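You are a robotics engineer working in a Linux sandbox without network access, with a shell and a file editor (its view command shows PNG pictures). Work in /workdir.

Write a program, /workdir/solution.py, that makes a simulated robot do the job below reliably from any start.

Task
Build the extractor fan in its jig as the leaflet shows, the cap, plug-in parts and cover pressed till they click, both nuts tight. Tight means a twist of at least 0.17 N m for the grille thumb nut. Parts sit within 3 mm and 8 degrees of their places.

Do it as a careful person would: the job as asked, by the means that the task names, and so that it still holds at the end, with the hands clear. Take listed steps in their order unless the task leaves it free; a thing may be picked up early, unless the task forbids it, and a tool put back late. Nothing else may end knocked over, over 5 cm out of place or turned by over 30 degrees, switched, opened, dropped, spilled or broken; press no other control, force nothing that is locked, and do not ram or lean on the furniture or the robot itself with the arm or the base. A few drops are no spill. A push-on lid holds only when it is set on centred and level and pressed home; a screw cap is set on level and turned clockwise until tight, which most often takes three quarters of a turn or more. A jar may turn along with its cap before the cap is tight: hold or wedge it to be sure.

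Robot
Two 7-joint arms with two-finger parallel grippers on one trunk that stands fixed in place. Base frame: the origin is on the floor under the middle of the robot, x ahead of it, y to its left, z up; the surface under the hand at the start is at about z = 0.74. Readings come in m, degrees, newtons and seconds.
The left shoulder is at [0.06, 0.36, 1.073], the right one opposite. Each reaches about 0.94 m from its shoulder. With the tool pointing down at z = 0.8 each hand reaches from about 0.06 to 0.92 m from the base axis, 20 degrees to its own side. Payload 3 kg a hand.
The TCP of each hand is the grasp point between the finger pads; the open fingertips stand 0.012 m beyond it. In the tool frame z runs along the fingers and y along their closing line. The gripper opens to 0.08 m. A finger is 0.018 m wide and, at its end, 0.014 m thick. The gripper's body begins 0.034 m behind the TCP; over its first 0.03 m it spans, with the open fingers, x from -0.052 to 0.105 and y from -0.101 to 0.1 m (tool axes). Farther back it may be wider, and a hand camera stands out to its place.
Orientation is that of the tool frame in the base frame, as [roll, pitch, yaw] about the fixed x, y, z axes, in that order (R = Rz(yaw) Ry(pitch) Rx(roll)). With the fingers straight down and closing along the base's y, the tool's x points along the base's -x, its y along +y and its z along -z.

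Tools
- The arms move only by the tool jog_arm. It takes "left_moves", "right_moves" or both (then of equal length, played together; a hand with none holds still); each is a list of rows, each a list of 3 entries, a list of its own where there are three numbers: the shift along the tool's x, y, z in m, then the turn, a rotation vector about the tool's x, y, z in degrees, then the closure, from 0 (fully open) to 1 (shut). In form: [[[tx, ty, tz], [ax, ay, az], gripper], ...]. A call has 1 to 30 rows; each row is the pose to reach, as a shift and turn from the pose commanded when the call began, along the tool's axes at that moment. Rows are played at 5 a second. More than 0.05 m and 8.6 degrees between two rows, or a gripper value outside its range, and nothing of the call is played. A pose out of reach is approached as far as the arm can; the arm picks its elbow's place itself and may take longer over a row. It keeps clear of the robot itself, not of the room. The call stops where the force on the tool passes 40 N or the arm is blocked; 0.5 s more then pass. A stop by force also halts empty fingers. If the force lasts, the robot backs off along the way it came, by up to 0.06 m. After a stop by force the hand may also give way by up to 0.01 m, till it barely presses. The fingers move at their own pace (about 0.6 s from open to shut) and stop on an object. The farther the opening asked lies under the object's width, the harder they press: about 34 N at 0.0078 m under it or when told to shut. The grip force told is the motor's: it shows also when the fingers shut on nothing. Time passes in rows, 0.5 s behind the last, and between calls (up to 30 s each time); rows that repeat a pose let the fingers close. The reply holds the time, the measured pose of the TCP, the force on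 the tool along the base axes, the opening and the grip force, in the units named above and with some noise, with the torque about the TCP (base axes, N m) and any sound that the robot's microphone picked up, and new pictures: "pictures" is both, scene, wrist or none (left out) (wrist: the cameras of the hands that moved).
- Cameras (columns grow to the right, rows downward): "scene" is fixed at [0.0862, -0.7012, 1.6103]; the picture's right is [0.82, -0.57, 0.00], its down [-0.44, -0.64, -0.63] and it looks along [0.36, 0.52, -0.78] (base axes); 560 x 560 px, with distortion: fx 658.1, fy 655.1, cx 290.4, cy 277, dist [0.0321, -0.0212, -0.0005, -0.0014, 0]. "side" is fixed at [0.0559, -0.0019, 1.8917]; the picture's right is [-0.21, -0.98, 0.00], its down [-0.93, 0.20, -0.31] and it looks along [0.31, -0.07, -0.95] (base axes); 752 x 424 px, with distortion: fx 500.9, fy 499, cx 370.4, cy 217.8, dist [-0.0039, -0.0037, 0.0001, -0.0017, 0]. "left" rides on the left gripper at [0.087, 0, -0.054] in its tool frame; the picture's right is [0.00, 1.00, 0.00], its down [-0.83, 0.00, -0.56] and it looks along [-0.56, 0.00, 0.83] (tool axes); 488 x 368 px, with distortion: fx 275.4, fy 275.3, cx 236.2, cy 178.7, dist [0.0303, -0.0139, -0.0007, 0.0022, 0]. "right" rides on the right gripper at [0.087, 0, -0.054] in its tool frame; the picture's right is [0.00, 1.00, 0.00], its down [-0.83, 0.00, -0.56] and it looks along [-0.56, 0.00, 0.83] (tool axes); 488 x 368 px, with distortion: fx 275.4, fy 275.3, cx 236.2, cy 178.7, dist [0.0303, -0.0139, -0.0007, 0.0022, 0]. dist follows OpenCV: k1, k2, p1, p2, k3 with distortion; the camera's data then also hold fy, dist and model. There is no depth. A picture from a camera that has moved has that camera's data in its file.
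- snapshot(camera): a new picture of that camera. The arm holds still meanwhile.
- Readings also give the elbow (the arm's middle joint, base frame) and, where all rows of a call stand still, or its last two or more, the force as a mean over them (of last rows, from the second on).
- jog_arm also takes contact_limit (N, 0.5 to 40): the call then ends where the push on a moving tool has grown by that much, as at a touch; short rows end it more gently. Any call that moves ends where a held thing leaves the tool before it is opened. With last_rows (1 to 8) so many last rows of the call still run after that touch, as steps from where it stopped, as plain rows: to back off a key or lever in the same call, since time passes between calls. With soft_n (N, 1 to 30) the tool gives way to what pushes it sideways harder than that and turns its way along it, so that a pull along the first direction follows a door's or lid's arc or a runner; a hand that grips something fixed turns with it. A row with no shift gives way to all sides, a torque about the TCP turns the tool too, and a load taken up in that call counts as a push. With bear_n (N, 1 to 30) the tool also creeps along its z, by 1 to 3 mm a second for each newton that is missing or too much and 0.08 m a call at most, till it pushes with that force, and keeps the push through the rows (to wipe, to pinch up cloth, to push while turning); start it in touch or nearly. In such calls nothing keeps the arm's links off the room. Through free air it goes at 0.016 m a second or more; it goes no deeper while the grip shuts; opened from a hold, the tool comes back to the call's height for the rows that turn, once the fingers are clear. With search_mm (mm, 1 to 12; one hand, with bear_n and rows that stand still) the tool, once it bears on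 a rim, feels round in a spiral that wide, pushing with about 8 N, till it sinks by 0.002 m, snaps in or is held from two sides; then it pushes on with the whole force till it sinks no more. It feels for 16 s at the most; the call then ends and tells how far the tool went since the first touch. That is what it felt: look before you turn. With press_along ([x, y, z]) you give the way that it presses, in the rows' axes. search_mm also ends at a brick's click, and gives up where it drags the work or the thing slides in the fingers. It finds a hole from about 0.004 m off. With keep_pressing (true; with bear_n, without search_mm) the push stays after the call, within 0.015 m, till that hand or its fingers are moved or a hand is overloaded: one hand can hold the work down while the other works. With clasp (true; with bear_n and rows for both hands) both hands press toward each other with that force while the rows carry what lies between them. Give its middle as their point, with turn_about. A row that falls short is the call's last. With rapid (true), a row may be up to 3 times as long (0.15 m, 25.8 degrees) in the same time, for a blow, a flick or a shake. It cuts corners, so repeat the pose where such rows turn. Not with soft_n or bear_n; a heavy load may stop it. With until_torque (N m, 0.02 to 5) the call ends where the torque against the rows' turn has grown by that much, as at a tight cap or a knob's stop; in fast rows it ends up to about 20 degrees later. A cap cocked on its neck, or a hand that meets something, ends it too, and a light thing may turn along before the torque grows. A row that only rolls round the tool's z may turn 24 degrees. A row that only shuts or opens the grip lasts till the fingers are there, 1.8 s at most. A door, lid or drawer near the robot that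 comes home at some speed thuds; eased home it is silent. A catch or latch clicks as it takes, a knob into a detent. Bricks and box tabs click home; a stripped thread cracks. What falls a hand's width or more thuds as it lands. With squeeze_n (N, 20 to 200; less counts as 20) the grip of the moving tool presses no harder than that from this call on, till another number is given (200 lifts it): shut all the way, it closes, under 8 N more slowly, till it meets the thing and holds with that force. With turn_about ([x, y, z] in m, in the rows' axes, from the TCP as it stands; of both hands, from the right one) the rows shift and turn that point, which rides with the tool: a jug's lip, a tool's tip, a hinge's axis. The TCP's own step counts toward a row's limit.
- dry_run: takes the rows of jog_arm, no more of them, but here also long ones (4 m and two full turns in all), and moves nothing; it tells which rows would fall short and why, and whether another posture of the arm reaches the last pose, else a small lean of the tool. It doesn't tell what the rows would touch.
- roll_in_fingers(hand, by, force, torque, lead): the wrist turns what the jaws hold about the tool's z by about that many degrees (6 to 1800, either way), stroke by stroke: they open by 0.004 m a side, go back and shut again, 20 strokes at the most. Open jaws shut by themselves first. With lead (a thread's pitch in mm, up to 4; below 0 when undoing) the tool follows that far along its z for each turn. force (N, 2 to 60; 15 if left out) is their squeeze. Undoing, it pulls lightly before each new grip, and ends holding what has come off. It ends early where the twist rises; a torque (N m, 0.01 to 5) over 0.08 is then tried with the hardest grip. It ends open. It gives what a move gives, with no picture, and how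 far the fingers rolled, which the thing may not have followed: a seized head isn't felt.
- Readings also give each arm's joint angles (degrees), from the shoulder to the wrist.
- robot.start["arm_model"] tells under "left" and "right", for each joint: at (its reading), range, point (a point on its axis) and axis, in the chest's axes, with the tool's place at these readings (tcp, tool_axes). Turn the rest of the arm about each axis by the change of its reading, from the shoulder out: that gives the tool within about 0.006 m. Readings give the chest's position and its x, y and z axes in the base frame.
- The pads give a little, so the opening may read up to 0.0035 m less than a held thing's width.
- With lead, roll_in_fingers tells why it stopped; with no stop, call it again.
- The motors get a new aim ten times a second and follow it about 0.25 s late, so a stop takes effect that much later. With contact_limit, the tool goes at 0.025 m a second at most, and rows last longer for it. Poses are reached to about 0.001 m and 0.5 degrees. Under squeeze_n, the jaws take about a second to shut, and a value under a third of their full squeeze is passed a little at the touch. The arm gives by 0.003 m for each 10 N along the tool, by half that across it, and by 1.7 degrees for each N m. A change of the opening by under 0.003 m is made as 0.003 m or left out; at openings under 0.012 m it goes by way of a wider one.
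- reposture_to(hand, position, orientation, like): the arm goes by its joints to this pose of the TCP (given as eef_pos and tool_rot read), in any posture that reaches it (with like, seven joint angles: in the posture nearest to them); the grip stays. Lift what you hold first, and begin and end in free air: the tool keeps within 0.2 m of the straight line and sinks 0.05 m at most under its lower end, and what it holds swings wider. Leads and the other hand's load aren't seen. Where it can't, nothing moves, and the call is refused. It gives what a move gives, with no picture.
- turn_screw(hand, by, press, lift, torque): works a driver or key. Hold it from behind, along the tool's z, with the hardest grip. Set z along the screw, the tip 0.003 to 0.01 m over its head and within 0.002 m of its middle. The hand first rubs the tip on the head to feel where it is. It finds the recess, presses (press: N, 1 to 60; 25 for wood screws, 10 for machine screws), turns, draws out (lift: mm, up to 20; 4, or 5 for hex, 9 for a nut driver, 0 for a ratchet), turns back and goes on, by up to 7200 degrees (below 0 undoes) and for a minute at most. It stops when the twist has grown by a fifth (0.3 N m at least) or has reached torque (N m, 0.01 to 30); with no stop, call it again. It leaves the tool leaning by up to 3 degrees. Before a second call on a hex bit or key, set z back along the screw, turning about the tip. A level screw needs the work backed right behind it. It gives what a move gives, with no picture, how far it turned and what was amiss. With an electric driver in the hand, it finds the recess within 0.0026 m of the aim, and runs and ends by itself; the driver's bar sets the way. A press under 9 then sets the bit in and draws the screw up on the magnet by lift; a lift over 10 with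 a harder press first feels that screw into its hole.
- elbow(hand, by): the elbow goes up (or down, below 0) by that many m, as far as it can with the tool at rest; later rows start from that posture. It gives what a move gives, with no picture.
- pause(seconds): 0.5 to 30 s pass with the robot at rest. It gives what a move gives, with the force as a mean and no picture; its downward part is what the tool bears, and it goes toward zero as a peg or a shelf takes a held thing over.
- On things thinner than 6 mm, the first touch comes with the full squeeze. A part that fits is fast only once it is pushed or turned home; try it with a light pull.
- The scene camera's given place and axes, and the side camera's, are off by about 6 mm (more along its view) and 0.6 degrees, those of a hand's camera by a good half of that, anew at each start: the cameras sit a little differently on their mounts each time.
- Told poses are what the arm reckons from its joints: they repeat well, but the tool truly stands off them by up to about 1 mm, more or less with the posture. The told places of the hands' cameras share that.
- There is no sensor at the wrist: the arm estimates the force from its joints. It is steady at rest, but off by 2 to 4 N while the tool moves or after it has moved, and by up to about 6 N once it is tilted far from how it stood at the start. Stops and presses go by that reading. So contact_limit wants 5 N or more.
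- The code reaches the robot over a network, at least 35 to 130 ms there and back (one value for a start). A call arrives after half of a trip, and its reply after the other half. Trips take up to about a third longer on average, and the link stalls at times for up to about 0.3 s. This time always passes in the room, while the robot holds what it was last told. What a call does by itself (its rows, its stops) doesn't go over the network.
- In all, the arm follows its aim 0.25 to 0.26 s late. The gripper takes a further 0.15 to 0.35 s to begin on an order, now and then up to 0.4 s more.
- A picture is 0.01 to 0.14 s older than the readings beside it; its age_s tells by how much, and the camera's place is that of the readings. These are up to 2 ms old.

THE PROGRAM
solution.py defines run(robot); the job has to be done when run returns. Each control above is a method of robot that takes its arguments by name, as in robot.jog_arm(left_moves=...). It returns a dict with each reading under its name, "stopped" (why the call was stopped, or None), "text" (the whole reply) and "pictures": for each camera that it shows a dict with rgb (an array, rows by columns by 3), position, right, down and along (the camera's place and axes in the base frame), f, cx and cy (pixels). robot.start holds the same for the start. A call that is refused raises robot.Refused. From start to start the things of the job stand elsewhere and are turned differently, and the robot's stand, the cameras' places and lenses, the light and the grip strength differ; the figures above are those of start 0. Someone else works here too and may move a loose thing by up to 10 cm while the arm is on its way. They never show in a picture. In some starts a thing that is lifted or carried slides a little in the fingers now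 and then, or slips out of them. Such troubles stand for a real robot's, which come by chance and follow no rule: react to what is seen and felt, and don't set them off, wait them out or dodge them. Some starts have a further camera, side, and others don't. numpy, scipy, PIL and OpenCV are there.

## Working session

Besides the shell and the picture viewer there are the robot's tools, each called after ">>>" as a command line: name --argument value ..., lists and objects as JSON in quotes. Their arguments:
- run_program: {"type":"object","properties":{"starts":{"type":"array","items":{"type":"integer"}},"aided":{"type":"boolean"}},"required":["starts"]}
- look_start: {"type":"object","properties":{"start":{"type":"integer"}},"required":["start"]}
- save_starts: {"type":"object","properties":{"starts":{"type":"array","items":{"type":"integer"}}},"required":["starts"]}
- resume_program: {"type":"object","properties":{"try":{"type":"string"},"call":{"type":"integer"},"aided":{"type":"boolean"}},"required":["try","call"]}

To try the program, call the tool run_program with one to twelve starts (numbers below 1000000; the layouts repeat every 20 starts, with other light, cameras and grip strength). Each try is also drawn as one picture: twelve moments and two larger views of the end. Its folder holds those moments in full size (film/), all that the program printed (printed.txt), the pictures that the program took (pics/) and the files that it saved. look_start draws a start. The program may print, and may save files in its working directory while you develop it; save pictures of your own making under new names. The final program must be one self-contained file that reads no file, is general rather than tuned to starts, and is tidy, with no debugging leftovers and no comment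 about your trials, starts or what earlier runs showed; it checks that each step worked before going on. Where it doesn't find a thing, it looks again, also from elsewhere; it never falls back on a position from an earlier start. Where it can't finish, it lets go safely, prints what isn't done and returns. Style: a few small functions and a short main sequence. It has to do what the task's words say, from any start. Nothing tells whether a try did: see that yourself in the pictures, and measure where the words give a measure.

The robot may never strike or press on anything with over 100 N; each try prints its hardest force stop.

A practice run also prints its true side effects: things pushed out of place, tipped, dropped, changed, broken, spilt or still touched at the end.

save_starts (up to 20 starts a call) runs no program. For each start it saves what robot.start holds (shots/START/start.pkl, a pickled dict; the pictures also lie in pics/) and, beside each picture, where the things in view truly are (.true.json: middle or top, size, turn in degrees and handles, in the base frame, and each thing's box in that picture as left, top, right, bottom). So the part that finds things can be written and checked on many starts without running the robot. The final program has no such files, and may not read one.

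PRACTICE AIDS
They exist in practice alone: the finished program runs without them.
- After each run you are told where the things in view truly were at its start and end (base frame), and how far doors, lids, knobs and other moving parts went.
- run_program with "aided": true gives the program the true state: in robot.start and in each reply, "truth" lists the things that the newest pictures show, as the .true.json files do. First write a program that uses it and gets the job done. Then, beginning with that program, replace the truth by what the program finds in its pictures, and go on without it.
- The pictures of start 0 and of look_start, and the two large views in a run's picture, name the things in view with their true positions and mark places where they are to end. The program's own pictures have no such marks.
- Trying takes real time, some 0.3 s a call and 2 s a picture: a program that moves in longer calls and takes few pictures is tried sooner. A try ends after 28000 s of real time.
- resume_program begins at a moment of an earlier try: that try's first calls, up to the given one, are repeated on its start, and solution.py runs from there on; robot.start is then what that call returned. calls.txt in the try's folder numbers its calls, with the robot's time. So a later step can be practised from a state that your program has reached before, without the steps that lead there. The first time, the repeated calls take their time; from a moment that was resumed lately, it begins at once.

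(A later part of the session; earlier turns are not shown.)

```bash
cd /workdir; cat src/g_looking* src/h_handling*
```

```text
# ---------------------------------------------------------------- looking

def look_over(room):
    """Views of the table from all round, each time from other places."""
    views, offset = [], next(room.offsets)
    for arm in room.arms:
        for x, y, yaw in ((0.6, 0.15, 0), (0.36, 0.1, 0), (0.36, 0.38, 0), (0.56, 0.46, 90), (0.78, 0.38, 179), (0.78, 0.1, 179)):
            room.travel(arm, tool((x, arm.sign * (y + offset), TABLE + 0.41), -arm.sign * yaw, 18) @ shift(*-LENS))
            views.append(arm.view())
    return views


def look_round_housing(room, arm):
    """Near views of the housing, from the sides where the hand has room."""
    views = []
    for distance, yaw, pitch in ((0.22, 170, 30), (0.2, 135, 0), (0.2, 90, -15), (0.2, 45, 0), (0.2, 0, 0), (0.2, -50, 0)):
        T = tool(room.housing[:3, 3], -arm.sign * yaw, pitch) @ shift(*-LENS - distance * np.array([-0.56, 0, 0.83]))
        if room.choose([Plan(arm, T, 0.08)]):
            room.travel(arm, T)
            views.append(arm.view())
    return views


def calibrate(room, arm, views):
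    """Fits the housing's pose and the mount of the arm's camera to several views at once."""
    x, hits = fit_outlines(lambda x: [seen_from(view, [(nudged(room.housing, x), HOUSING)], x[6:]) for view in views],
                           [0.004, 0.004, 0.0007, 0, 0, 2, 0.003, 0.003, 0.007, 0.3, 0.3, 0.3], (14, 10, 7, 5, 3, 2, 2))
    if hits[0] < 0.6:
        raise Setback("the housing was not made out")
    room.housing, arm.mount = nudged(room.housing, x), arm.mount @ nudged(np.eye(4), x[6:])
    room.table = (room.housing[2, 3] - PLATE + TABLE) / 2


def footprints(room, views):
    """Maps the table's extent and the leaflet. Returns the other patches that stand on the table."""
    solid, room.extent = carve(views, [view.features() for view in views], room.table + 9 * MM)
    covered = np.zeros(solid.shape, "u1")
    for shape in JIG:
        paint(covered, carry(room.housing, shape.points), 1)
    room.leaflet = spot_leaflet(GRID[solid & ~np.roll(solid, 1, 1) & (grown(covered, 3) == 0)])
    paint(covered, carry(room.leaflet, box(400, 420, 0, x=200)), 1)
    return patches(solid & (grown(covered, 3) == 0))


def take_stock(room, views):
    """Names what lies on the table; whatever else stands there is kept clear of."""
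    wanted = [kind for kind, _ in STEPS[len(room.fitted):]]
    found = footprints(room, views)
    room.loose, others = name_parts(found, wanted, views, [room.features(view) for view in views], room.table, room.doubts)
    room.clutter = [np.c_[patch, np.full(len(patch), room.table + 0.03)] for patch in others if len(patch) > 40]


def survey(room):
    take_stock(room, look_over(room))


def first_survey(room):
    views = look_over(room)
    room.housing = spot_housing(views)
    for arm in room.arms:
        calibrate(room, arm, [view for view in views if view.arm is arm])
    footprints(room, views)
    for arm in room.arms[::-1]:
        calibrate(room, arm, look_round_housing(room, arm))
    take_stock(room, views)


def sight(room, arm, thing):
    """Measures a thing on the table from near by, and checks which way up it rests. Returns the view."""
    view, kind = arm.view(), thing.kind
    seen = [view], [room.features(view, thing)]
    spread = [0.001, 0.001, 0, 0, 0, 3 * bool(kind.period or not thing.upright)]
    starts = 3 * MM * np.r_[np.zeros((1, 6)), np.eye(6)[:2], -np.eye(6)[:2]]

    def fitted(guess, handicap=0):
        x, hits = best_fit(lambda x: [seen_from(view, [(nudged(guess.pose, x), kind.shapes)])], spread, starts)
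        guess = Thing(kind, nudged(guess.pose, x))
        if kind is NUT and guess.inverted:
            hits *= 1.4  # the far side of its collar hardly shows
        return hits + max(likeness(guess, *seen), 0.15) / 2 - handicap, guess

    near, score = settled(thing, *seen)
    fits = [fitted(thing), fitted(near)]
    if score < 0.65:
        fits += [fitted(best_guess(kind, attitude, near.middle, room.table, *seen)[0], 0.1) for attitude in attitudes(kind)]
    if kind in (MOTOR, CAP, CAPACITOR, NUT):
        over = rolled(max(fits, key=lambda fit: fit[0])[1], 180)
        fits += [fitted(over, 0.1), fitted(settled(over, *seen)[0], 0.1)]
    score, best = max(fits, key=lambda fit: fit[0])
    if score < 0.65:
        room.doubts.append(thing)
        raise Setback(f"the {kind.name} is not where it was")
    thing.pose = best.pose
    return view


def measure_held(arm, view, spread, axis, offsets):
    """Fits the pose of the part between the fingers, from several offsets (mm) along one of the tool's axes."""
    held = arm.held
    x, _ = best_fit(lambda x: [seen_from(view, [(view.tool @ nudged(np.eye(4), x) @ held.pose, held.kind.shapes)])],
                    [*spread, 2 * bool(held.kind.period)], [np.eye(6)[axis] * offset * MM for offset in offsets])
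    held.pose = nudged(np.eye(4), x) @ held.pose


def measure_grip(arm):
    """Measures how the part sits between the fingers while it still stands on the table."""
    measure_held(arm, arm.view(), [0.001, 0.0003, 0, 0, 0], 0, (0, 3, -3, 6, -6))


def measure_over_seat(room, arm):
    """Measures the part in the fingers, which may have slid down, and the housing under it in one picture."""
    view = arm.view()
    measure_held(arm, view, [0.0003, 0.0002, 0.002, 0.2, 1], 2, (0, 3, 6, -3))
    part = view.tool @ arm.held.pose, unseen(arm.held.kind.shapes)
    x, _ = fit_outlines(lambda x: [seen_from(view, [*room.fan(nudged(room.housing, x)), part])], [0.001, 0.001, 0.0003, 0, 0, 0.5])
    room.housing = nudged(room.housing, x)


# ---------------------------------------------------------------- handling parts on the table

SLACK = 10 * MM  # by so much the fingers open wider than the part that they go round


def fitting_plans(room, thing, seat):
    """Grasps from straight above with which an upright thing can go to its seat."""
    height, width = MM * np.array(thing.kind.grip)
    return [Plan(arm, thing.pose @ tool((0, 0, height), turn), width + SLACK, [room.housing @ seat @ tool((0, 0, height), spin)], -0.02 * rank)
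            for (rank, spin), arm, turn in product(enumerate(thing.kind.spins), room.arms, range(0, 360, 15))
            if not thing.kind.period or (spin - turn) % thing.kind.period == 0]


def span(thing, T):
    """The width of as much of the thing as stands between fingers at T."""
    points = carry(thing.pose, thing.kind.points)
    between = points[:, 2] >= min(T[2, 3] - 12 * MM, points[:, 2].max())
    return np.ptp(carry(inv(T), points[between])[:, 1])


def tipping_plans(room, thing):
    """Grasps that lean toward the top end of a thing, so that the hand can swing it a quarter turn up."""
    top = thing.pose[:3, 2]
    lying = abs(top[2]) < 0.5
    lead = 21 * MM if lying and thing.kind.size[2] > 0.02 else 16.5 * MM
    plans = []
    for end in [top] if lying else [sign * thing.pose[:3, axis] for sign in (1, -1) for axis in (0, 1)]:
        foot = thing.middle - end * np.ptp(carry(thing.pose, thing.kind.points) @ end) / 2
        T = tool([*(foot + lead * end)[:2], max(room.table + 16.5 * MM, foot[2] + 5 * MM)], heading(-end), -30)
        plans += [Plan(arm, T, span(thing, T) + SLACK) for arm in room.arms]
    return plans


def shifting_plans(room, thing, cramped):
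    """Grasps with which the thing can be carried elsewhere as it lies. Cramped ones may be askew, high or off its middle."""
    kind = thing.kind
    tips = room.table + MM * (kind.grip[0] - 12 if thing.upright else 2.5)
    yaw = heading(thing.pose[:, 0 if abs(thing.pose[2, 2]) > 0.5 else 2])
    square = 90 if kind.lettered or kind is COVER else 15 if abs(thing.pose[2, 2]) > 0.5 else 180
    variants = product((0, -8, 8, -16, 16, -24, 24), (0, 3 * MM), (0, -4 * MM, 4 * MM)) if cramped else [(0, 0, 0)]
    plans = []
    for (skew, rise, aside), pitch, turn in product(variants, (0, 10, -10, 20, -20, 30, -30, 45), range(0, 360, square)):
        if square > 15 or not skew:
            T = tool(thing.middle, yaw + turn + skew, pitch) @ shift(x=aside, z=-5 * MM)
            T[2, 3] += tips + rise - carry(T, box(18, 0, 12))[:, 2].min()
            bonus = -abs(pitch) / 600 - abs(skew) / 100 - 20 * (rise + abs(aside))
            plans += [Plan(arm, T, span(thing, T) + SLACK, (), bonus) for arm in room.arms if span(thing, T) < 0.06]
    return plans


def sliding_plan(room, thing):
    """A way to draw a flat thing by its top, with shut fingers, to where there is more room."""
    points, relief = carry(thing.pose, thing.kind.points), room.relief(thing)
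    space, taken = room.space(relief), grown(relief, 1) > 0
    moves = [carry(pose(yaw=yaw), [length, 0, 0]) for yaw in range(0, 360, 15) for length in (0.03, 0.06, 0.1, 0.14)]
    moves = [m for m in moves if not taken[paint(np.zeros(taken.shape, "u1"), np.r_[points, points + m], 1) > 0].any()]
    top = [*thing.middle[:2], points[:, 2].max() + 12 * MM]
    for move in sorted(moves, key=lambda m: -value_at(space, thing.middle + m))[:30 * (np.ptp(points, axis=0).argmin() == 2)]:
        plans = [Plan(arm, tool(top, yaw, pitch), 0, [tool(top + move, yaw, pitch)], -abs(pitch) / 30)
                 for pitch, yaw, arm in product((0, 10, -10), range(0, 360, 10), room.arms)]
        plan = room.choose(plans, thing, move)
        if plan:
            return plan
    return None


def approach(room, plan, thing):
    """Hovers over the planned grasp and measures the thing. Returns the grasp as it now lies, and the view."""
    grip = inv(thing.pose) @ plan.at
    plan.arm.opening = plan.opening
    room.tried.append(plan)
    room.travel(plan.arm, shift(z=HOVER) @ plan.at)
    view = sight(room, plan.arm, thing)
    return thing.pose @ grip, view


def take(room, arm, thing, grasp):
    """Goes down to the grasp from over it and shuts the fingers on the thing."""
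    width = span(thing, grasp)
    arm.go(shift(z=0.025) @ grasp)
    if arm.feel(grasp, 0.005):
        raise Setback(f"the hand met something on its way to the {thing.kind.name}")
    arm.set_fingers(0)
    if not min(width, *thing.kind.size) - 4 * MM < arm.width < width + 4 * MM:
        arm.set_fingers(width + SLACK)
        raise Setback(f"the fingers missed the {thing.kind.name}")
    arm.held, arm.pitch = Thing(thing.kind, inv(arm.pose) @ thing.pose), pitch_of(grasp)
    arm.held.pose[1, 3] -= arm.held.middle[1]
    room.loose.remove(thing)
    room.tried.clear()
    measure_grip(arm)


def let_go(arm, slack=SLACK):
    arm.held = None
    arm.set_fingers(arm.width + slack)


def set_down(room, arm, pitch, ways=()):
    """Puts the held thing on a free spot, with the hand pitched so. Returns it as it then rests.

    If it is still to be tipped, the spot should leave room for that, whichever of the ways it proves to lie.
    """
    held, rate, plans = arm.held, room.judge(), []
    for (rank, spot), yaw in product(enumerate(room.free_spots(arm)), range(0, 360, 30)):
        thing = resting(held.kind, tool(yaw=yaw, pitch=pitch) @ held.pose, spot, room.table)
        plan = Plan(arm, thing.pose @ inv(held.pose), arm.width + SLACK)
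        if rate(plan):
            prospects = [max(map(rate, tipping_plans(room, rolled(lie_flat(room, thing), way)))) for way in ways]
            plans.append(plan._replace(bonus=np.mean(np.sqrt(prospects or [0])) * 3 - rank / 600))
    plan = room.choose(plans)
    if not plan:
        raise Setback(f"there is no room to put the {held.kind.name} down")
    room.travel(arm, shift(z=0.015) @ plan.at)
    arm.feel(shift(z=-5 * MM) @ plan.at, 0.002)
    thing = lie_flat(room, Thing(held.kind, arm.pose @ held.pose))
    let_go(arm)
    arm.go(shift(z=0.03) @ arm.aim @ shift(z=-0.015), 0.015)
    room.loose.append(thing)
    return thing


def lie_flat(room, thing):
    """The thing as it comes to rest from a slight tilt."""
    up = max((sign * thing.pose[:3, axis] for sign in (1, -1) for axis in range(3)), key=lambda v: v[2])
    level = nudged(thing.pose, np.r_[0, 0, 0, np.cross(up, [0, 0, 1]) * np.degrees(1)])
    return resting(thing.kind, level, Thing(thing.kind, level).middle, room.table)


def slide(plan, thing, touch):
    """Bears lightly on the thing's top and draws it over the table."""
    arm, move = plan.arm, (plan.then[0] - plan.at)[:3, 3]
    arm.go(shift(z=0.01) @ touch)
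    arm.feel(shift(z=-4 * MM) @ touch, 0.003)
    arm.play(arm.path(shift(*move) @ arm.aim, 0.007), bear_n=8, press_along=(-arm.aim[2, :3]).tolist())
    arm.ease_off()
    thing.pose = shift(*(arm.pose - touch)[:2, 3]) @ thing.pose
    arm.go(shift(z=0.03) @ arm.aim, 0.015)


def upset(plan, grasp):
    """True if the near look has changed the grasp so much that it must be planned anew."""
    return norm(rotation_vector(grasp @ inv(plan.at))) > 15 or norm((grasp - plan.at)[:3, 3]) > 0.012


def way_aside(room, thing):
    """A plan by which the thing, as it lies, can be carried or else drawn out of a narrow place."""
    return (room.choose(shifting_plans(room, thing, False), thing) or room.choose(shifting_plans(room, thing, True), thing)
            or sliding_plan(room, thing))


def move_aside(room, plan, thing, ways):
    """Takes the thing to where there is more room. Returns it as it then rests."""
    if not plan:
        room.doubts.append(thing)
        raise Setback(f"no hand gets at the {thing.kind.name}")
    grasp, _ = approach(room, plan, thing)
    if upset(plan, grasp):
        return thing
    if not plan.opening:
        slide(plan, thing, grasp)
        return thing
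    take(room, plan.arm, thing, grasp)
    return set_down(room, plan.arm, plan.arm.pitch, [way for way in ways if not rolled(thing, way).upright])


def clear_round_jig(room):
    """While the fan is still low, moves aside the parts that it would later shield from the hands."""
    for thing in list(room.loose):
        later = copy(room)
        later.loose, later.fitted = [], [Thing(*step) for step in takewhile(lambda step: step[0] is not thing.kind, STEPS)]
        if not any(map(later.judge(), shifting_plans(room, thing, False))):
            plan = room.choose(shifting_plans(room, thing, False), thing)
            if plan:
                move_aside(room, plan, thing, thing.kind.ways)


def fetch(room, thing, seat):
    """Gets the thing upright into a hand. Returns that arm and the thing's pose once fitted, in the housing's frame."""
    kind = thing.kind
    ways = kind.ways  # those that may still bring its lettered end to its top
    for _ in range(14):
        for way in sorted(ways, key=lambda way: rolled(thing, way).inverted):
            trial = rolled(thing, way)
            plan = room.choose(fitting_plans(room, trial, seat) if trial.upright else tipping_plans(room, trial), thing)
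            if plan:
                break
        else:
            thing = move_aside(room, way_aside(room, thing), thing, ways)
            continue
        thing.pose, ways = trial.pose, [(other - way) % 360 for other in ways]
        grasp, view = approach(room, plan, thing)
        if upset(plan, grasp):
            ways = kind.ways
        elif kind.lettered and not thing.inverted and not lettering(view, thing) > 1:
            ways = [other for other in ways if other] or kind.ways
        else:
            take(room, plan.arm, thing, grasp)
            if thing.upright:
                return plan.arm, inv(room.housing) @ plan.then[0] @ inv(grasp) @ thing.pose
            thing, ways = set_down(room, plan.arm, 52, [0] * thing.inverted), kind.ways
    raise Setback(f"the {kind.name} could not be stood upright")
```

```bash
cd /workdir; cat src/i_fitting*; cat dev/wrap.py; cat dev/x3.py; cat build.sh; ls; ls dev
```

```text
# ---------------------------------------------------------------- fitting parts

def set_in(room, arm, fitted):
    """Lowers the held part into its seat and pushes it in."""
    kind = arm.held.kind

    def goal(height):
        return shift(z=height * MM) @ room.housing @ fitted @ inv(arm.held.pose)

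    def is_in():
        gap = (arm.pose - goal(0))[2, 3] / MM
        return arm.clicked or gap < (1.5 if kind.clicks else kind.entry - 5)

    room.travel(arm, goal(kind.entry + 12))
    for attempt in range(3):
        measure_over_seat(room, arm)
        arm.go(goal(kind.entry + 5), 0.004)
        arm.clicked = False
        arm.feel(goal(-4), 0.003)
        arm.bear(kind.push)
        if not is_in() and attempt:
            arm.ease_off()
            arm.stay(3, bear_n=max(kind.push, 10), search_mm=4)
            arm.ease_off()
            arm.aim = arm.pose
        if not is_in() and kind.clicks:
            arm.shove()
        went_in = is_in()
        arm.ease_off()
        if went_in:
            return
        arm.go(goal(kind.entry + 12), 0.005)
    raise Setback(f"the {kind.name} would not go in")


def press_home(room, arm, thing):
    """Presses on a part's top with the fingertips, and gauges its height with them."""
    kind = thing.kind
    touch = tool(carry(room.housing @ thing.pose, [0, 0, kind.size[2] + 12 * MM]), yaw_of(arm.aim))
    arm.go(shift(z=max(touch[2, 3] + 0.012 - arm.aim[2, 3], 0.02)) @ arm.aim, 0.015)
    arm.set_fingers(kind.bore * MM)
    if arm.width > (kind.bore + 3) * MM:
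        raise Stuck(f"the {kind.name} stands far too high")
    arm.go(shift(z=0.01) @ touch, 0.015)
    arm.feel(shift(z=-4 * MM) @ touch, 0.003)
    arm.bear(kind.push)
    if kind.push > 20 and ((arm.pose - touch)[2, 3] > 1.5 * MM or kind.clicks and not arm.clicked):
        arm.shove()
    gap = (arm.pose - touch)[2, 3]
    arm.ease_off()
    arm.go(shift(z=0.02) @ touch, 0.015)
    if gap < -3 * MM:
        raise Setback(f"the {kind.name} is not in its place")
    if gap > 3 * MM:
        raise Stuck(f"the {kind.name} stands {gap / MM:.0f} mm too high")


def tighten(arm):
    """Screws the nut down. Where the fingers slip on it first, the torque asked for is eased."""
    arm.held = None
    for torque in (0.25, 0.25, 0.25, 0.22, 0.2, 0.185):
        arm.take_in(arm.robot.roll_in_fingers(hand=arm.side, by=1800, force=15, torque=torque, lead=1.0))
        arm.aim, arm.opening = arm.pose, arm.width
        if "torque asked for" in str(arm.reply["stopped"]):
            return
    raise Stuck("a thumb nut did not come tight")


def fit_part(room, kind, seat):
    near = [thing for thing in room.loose if thing.kind is kind]
    if not near:
        raise Setback(f"the {kind.name} was not found")
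    arm, fitted = fetch(room, min(near, key=lambda thing: norm(thing.middle - (room.housing @ seat)[:3, 3])), seat)
    set_in(room, arm, fitted)
    if kind is NUT:
        tighten(arm)
    else:
        let_go(arm, 5 * MM if kind.lettered else 8 * MM)
    thing = Thing(kind, fitted)
    press_home(room, arm, thing)
    room.fitted.append(thing)


def free_hands(room):
    """Takes the hands clear, and puts down whatever they still hold."""
    for arm in room.arms:
        room.park(arm)
    for arm in room.arms:
        if arm.held:
            set_down(room, arm, arm.pitch)
            room.park(arm)


def persist(room, step, *arguments):
    """Does a step. After a setback it frees the hands, looks the table over and tries again."""
    for attempt in range(6):
        try:
            if attempt and step is not first_survey:
                free_hands(room)
                survey(room)
            return step(room, *arguments)
        except Setback as setback:
            print(f"Trying again: {setback}.")
            last = setback
    raise Stuck(last)


def run(robot):
    room = Room(robot)
    try:
        persist(room, first_survey)
        persist(room, clear_round_jig)
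        for kind, seat in STEPS:
            persist(room, fit_part, kind, seat)
    except (Stuck, robot.Refused) as reason:
        print(f"Stopped: {reason}. Not fitted: {', '.join(kind.name for kind, _ in STEPS[len(room.fitted):])}.")
    with suppress(Setback):
        free_hands(room)


# ======== development wrapper (logging only) ========
import sys as _sys, pickle as _pickle, time as _time, traceback as _tb
_LOG = open('log.txt', 'w')
np.set_printoptions(precision=2, suppress=True, linewidth=250)
_S = {'n': 0, 'truth': None, 'clock': 0, 'like': []}
_NAMES = {'motor': 'fan motor', 'impeller': 'fan impeller', 'spacer': 'grille spacer', 'grille': 'fan grille', 'thumb nut': 'grille thumb nut'}
def log(*a): print('%6.1f' % _S['clock'], *a, file=_LOG); _LOG.flush()
def _extra(r):
    skip = ('left_', 'right_', 'chest', 'clock', 'truth', 'pictures', 'left joints', 'right joints', 'stops so far')
    return ' | '.join(l for l in r['text'].split('\n') if not l.startswith(skip))[:260]
def _who():
    f, names = _sys._getframe(2), []
    while f:
        n = f.f_code.co_name
        if not n.startswith(('_', '<')) and n not in ('play', 'run', 'persist', 'fit_part', 'travel'): names.append(n)
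        f = f.f_back
    return '<'.join(names[:3])
_take_in = Arm.take_in
def _ti(self, reply):
    _S['clock'] = reply['clock']; s = self.side
    if 'truth' in reply and reply.get('pictures'): _S['truth'] = reply['truth']
    log('   .', s[0], '%-28s' % _who(), np.round(np.array(reply[s + '_eef_pos']) * 1000, 1), reply[s + '_tool_rot'], 'w%.1f' % (reply[s + '_width'] * 1000), 'F', reply[s + '_ft_force'], 'miss', np.round((np.array(reply[s + '_eef_pos']) - self.aim[:3, 3]) * 1000, 1), 'q', np.round(reply[s + '_joint angles']).astype(int), _extra(reply))
    return _take_in(self, reply)
Arm.take_in = _ti
_view = Arm.view
def _v(self):
    v = _view(self); _S['n'] += 1; room = _S['room']
    d = dict(self.reply['pictures'][self.side], tcp=v.tool[:3, 3], R=v.tool[:3, :3], width=self.width, side=self.side, truth=self.reply.get('truth'), mount=self.mount,
             housing=room.housing, leaflet=room.leaflet, held=self.held and (self.held.kind.name, self.held.pose.copy()),
             loose=[(t.kind.name, t.pose.copy()) for t in room.loose], fitted=[(t.kind.name, t.pose) for t in room.fitted], subject=_S.get('subject'))
    _pickle.dump(d, open('v%03d_%s.pkl' % (_S['n'], _sys._getframe(1).f_code.co_name), 'wb'))
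    return v
Arm.view = _v
_reaches = Arm.reaches
def _r(self, goals):
    dr = self.robot.dry_run; _S['dry'] = 'refused'
    def spy(**k):
        r = dr(**k); _S['dry'] = r['text'][:200].replace('\n', ' | '); return r
    self.robot.dry_run = spy
    try: ok = _reaches(self, goals)
    finally: self.robot.dry_run = dr
    goal = goals[0]
    if not ok: log('DRY no', self.side, goal[:3, 3] * 1000, 'twist %.0f pitch %.0f ease %.2f' % (self.twist(goal), np.degrees(np.arcsin(goal[2, 0])), self.ease(goal)), _S['dry'])
    return ok
Arm.reaches = _r
def _err(thing, T=None):
    c = [t for t in _S['truth'] or [] if t['name'] == _NAMES.get(thing.kind.name, thing.kind.name)]
    if not c: return ''
    m = Thing(thing.kind, thing.pose if T is None else T @ thing.pose).middle
    t = min(c, key=lambda t: norm(m - t['centre']))
    return 'err %s yaw %s tilt %s' % (np.round((m - t['centre']) * 1000, 1), t['yaw'], t['tilt'])
_fo = fit_outlines
def fit_outlines(scenes, spread, *a):
    x, hits = _fo(scenes, spread, *a); _S['fit'] = (x * np.tile([1e3, 1e3, 1e3, 1, 1, 1], len(x) // 6), np.round(hits, 2)); _S.get('fits', []).append(round(hits[0], 2)); return x, hits
_settled = settled
def settled(*a):
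    r = _settled(*a); _S['like'].append(round(r[1], 2)); return r
_sight = sight
def sight(room, arm, thing):
    _S['fits'] = []; _S['like'] = []; before = thing.middle; _S['subject'] = (thing.kind.name, thing.pose.copy())
    try: return _sight(room, arm, thing)
    finally: log('SIGHT v%03d' % _S['n'], thing.kind.name, 'like', np.array(_S['like']), 'hits', np.array(_S['fits']).reshape(-1, 5).max(1), 'up %.0f' % thing.pose[2, 2], 'moved', (thing.middle - before)[:2] * 1000, _err(thing))
_bf = best_fit
def best_fit(*a):
    x, h = _bf(*a); _S['best'] = (x * np.tile([1e3, 1e3, 1e3, 1, 1, 1], len(x) // 6), round(h, 2)); return x, h
_mos = measure_over_seat
def measure_over_seat(room, arm):
    r = _mos(room, arm); x, h = _S['best']
    log('HAND v%03d' % _S['n'], arm.held.kind.name, 'housing', _S['fit'][0][[0, 1, 2, 5]], 'held', x, 'hits', _S['fit'][1][0], h, _err(arm.held, arm.pose)); return r
_mg = measure_grip
def measure_grip(arm):
    r = _mg(arm); x, h = _S['best']
    log('GRIP v%03d' % _S['n'], arm.held.kind.name, x[[0, 1, 5]], 'hit', h, _err(arm.held, arm.pose)); return r
_let = lettering
def lettering(view, thing):
    r = _let(view, thing); log('LETTER v%03d' % _S['n'], thing.kind.name, 'up %.0f' % thing.pose[2, 2], '%.3f' % r); return r
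_cal = calibrate
def calibrate(room, arm, views):
    try: _cal(room, arm, views)
    finally: log('CAL', arm.side, len(views), _S['fit'], room.housing[:3, 3] * 1000)
_ts = take_stock
def take_stock(room, views):
    _ts(room, views); log('STOCK', len(room.loose), 'clutter', [np.round(c.mean(0)[:2], 2).tolist() for c in room.clutter], [(t.kind.name, *np.round(t.middle[:2], 3).tolist(), int(t.upright)) for t in room.loose])
_choose = Room.choose
def _c(self, plans, *a):
    p = _choose(self, plans, *a)
    log('PLAN', _sys._getframe(1).f_code.co_name, len(plans), p and '%s %s twist %.0f pitch %.0f ease %.2f' % (p.arm.side, p.at[:3, 3] * 1000, p.arm.twist(p.at), np.degrees(np.arcsin(p.at[2, 0])), p.arm.ease(p.at)), p and 'bonus %.2f' % p.bonus, '' if not p or not p.then else 'then ease %.2f twist %.0f' % (p.arm.ease(p.then[0]), p.arm.twist(p.then[0])))
    return p
Room.choose = _c
_fp = fit_part
def fit_part(room, kind, seat):
    log('PART', kind.name)
    try: _fp(room, kind, seat)
    except (Setback, Stuck) as e: log('SETBACK', type(e).__name__, e); raise
_ph = press_home
def press_home(room, arm, thing, *a):
    try: return _ph(room, arm, thing, *a)
    finally: log('HOME', thing.kind.name, 'clicked', arm.clicked)
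_init = Room.__init__
def _i(self, robot): _init(self, robot); _S['room'] = self
Room.__init__ = _i
_run = run
def run(robot):
    try: _run(robot)
    except Exception: log('CRASH', _tb.format_exc()); raise
    log('END', len(_S['room'].fitted))


# ======== fault injection: each chosen part is dropped once ========
_set_in = set_in
def set_in(room, arm, fitted):
    rng, kind = _S['rng'], arm.held.kind
    log('FETCHED', kind.name, _err(arm.held, arm.pose))
    if kind in _S['drop']:
        _S['drop'].remove(kind)
        h = rng.uniform(0.04, 0.12)
        arm.go(shift(z=h) @ arm.aim)
        arm.held = None; arm.opening = arm.width + 0.012
        d = rng.normal(size=2) * 0.02
        arm.play(arm.path(shift(*d, 0.03) @ arm.aim, 0.015) + [shift(*d, 0.03) @ arm.aim] * 2)
        arm.view()
        log('DROP', kind.name, 'from %.0f' % (h * 1000), [(t['centre'], t['tilt']) for t in _S['truth'] if t['name'] == _NAMES.get(kind.name, kind.name)])
        raise Setback('dropped on purpose')
    return _set_in(room, arm, fitted)

def run(robot):
    room = Room(robot)
    _S['rng'] = rng = np.random.default_rng(int(robot.start['right_eef_pos'][0] * 1e4))
    _S['drop'] = [k for k in KINDS if rng.random() < (0.35 if k.lettered or k in (IMPELLER, GRILLE) else 0.8)]
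    try:
        persist(room, first_survey); persist(room, clear_round_jig)
        for kind, seat in STEPS:
            try: persist(room, fit_part, kind, seat)
            except Stuck as e:
                print('FAILED', kind.name, e); log('FAILED', kind.name, e)
                with suppress(Setback): free_hands(room)
                room.fitted.append(Thing(kind, seat))
                if kind is MOTOR or kind is SPACER: break
        free_hands(room)
    except Exception: log('CRASH', _tb.format_exc()); raise
#!/bin/sh
cd /workdir
if [ "$1" = dev ]; then cat src/[a-y]_*.py dev/wrap.py $2 > solution.py; else cat src/[a-y]_*.py > solution.py; fi
python -c "import ast;ast.parse(open('solution.py').read())" && wc -l solution.py
build.sh
dev
pics
runs
shots
solution.py
src
start0
aid.py
base.py
cam.py
crop.py
d1.py
d10.py
d11.py
d12.py
d13.py
d14.py
d15.py
d16.py
d17.py
d18.py
d19.py
d2.py
d20.py
d21.py
d22.py
d3.py
d3b.py
d4.py
d5.py
d6.py
d7.py
d8.py
d9.py
e1.py
e10.py
e11.py
e12.py
e2.py
e3.py
e4.py
e5.py
e6.py
e7.py
e8.py
e9.py
ed.py
fit.py
g1.py
g2.py
gauge.py
lib.py
mont.py
s1.py
s2.py
show.py
truth.py
v
wrap.py
x1.py
x2.py
x3.py
```

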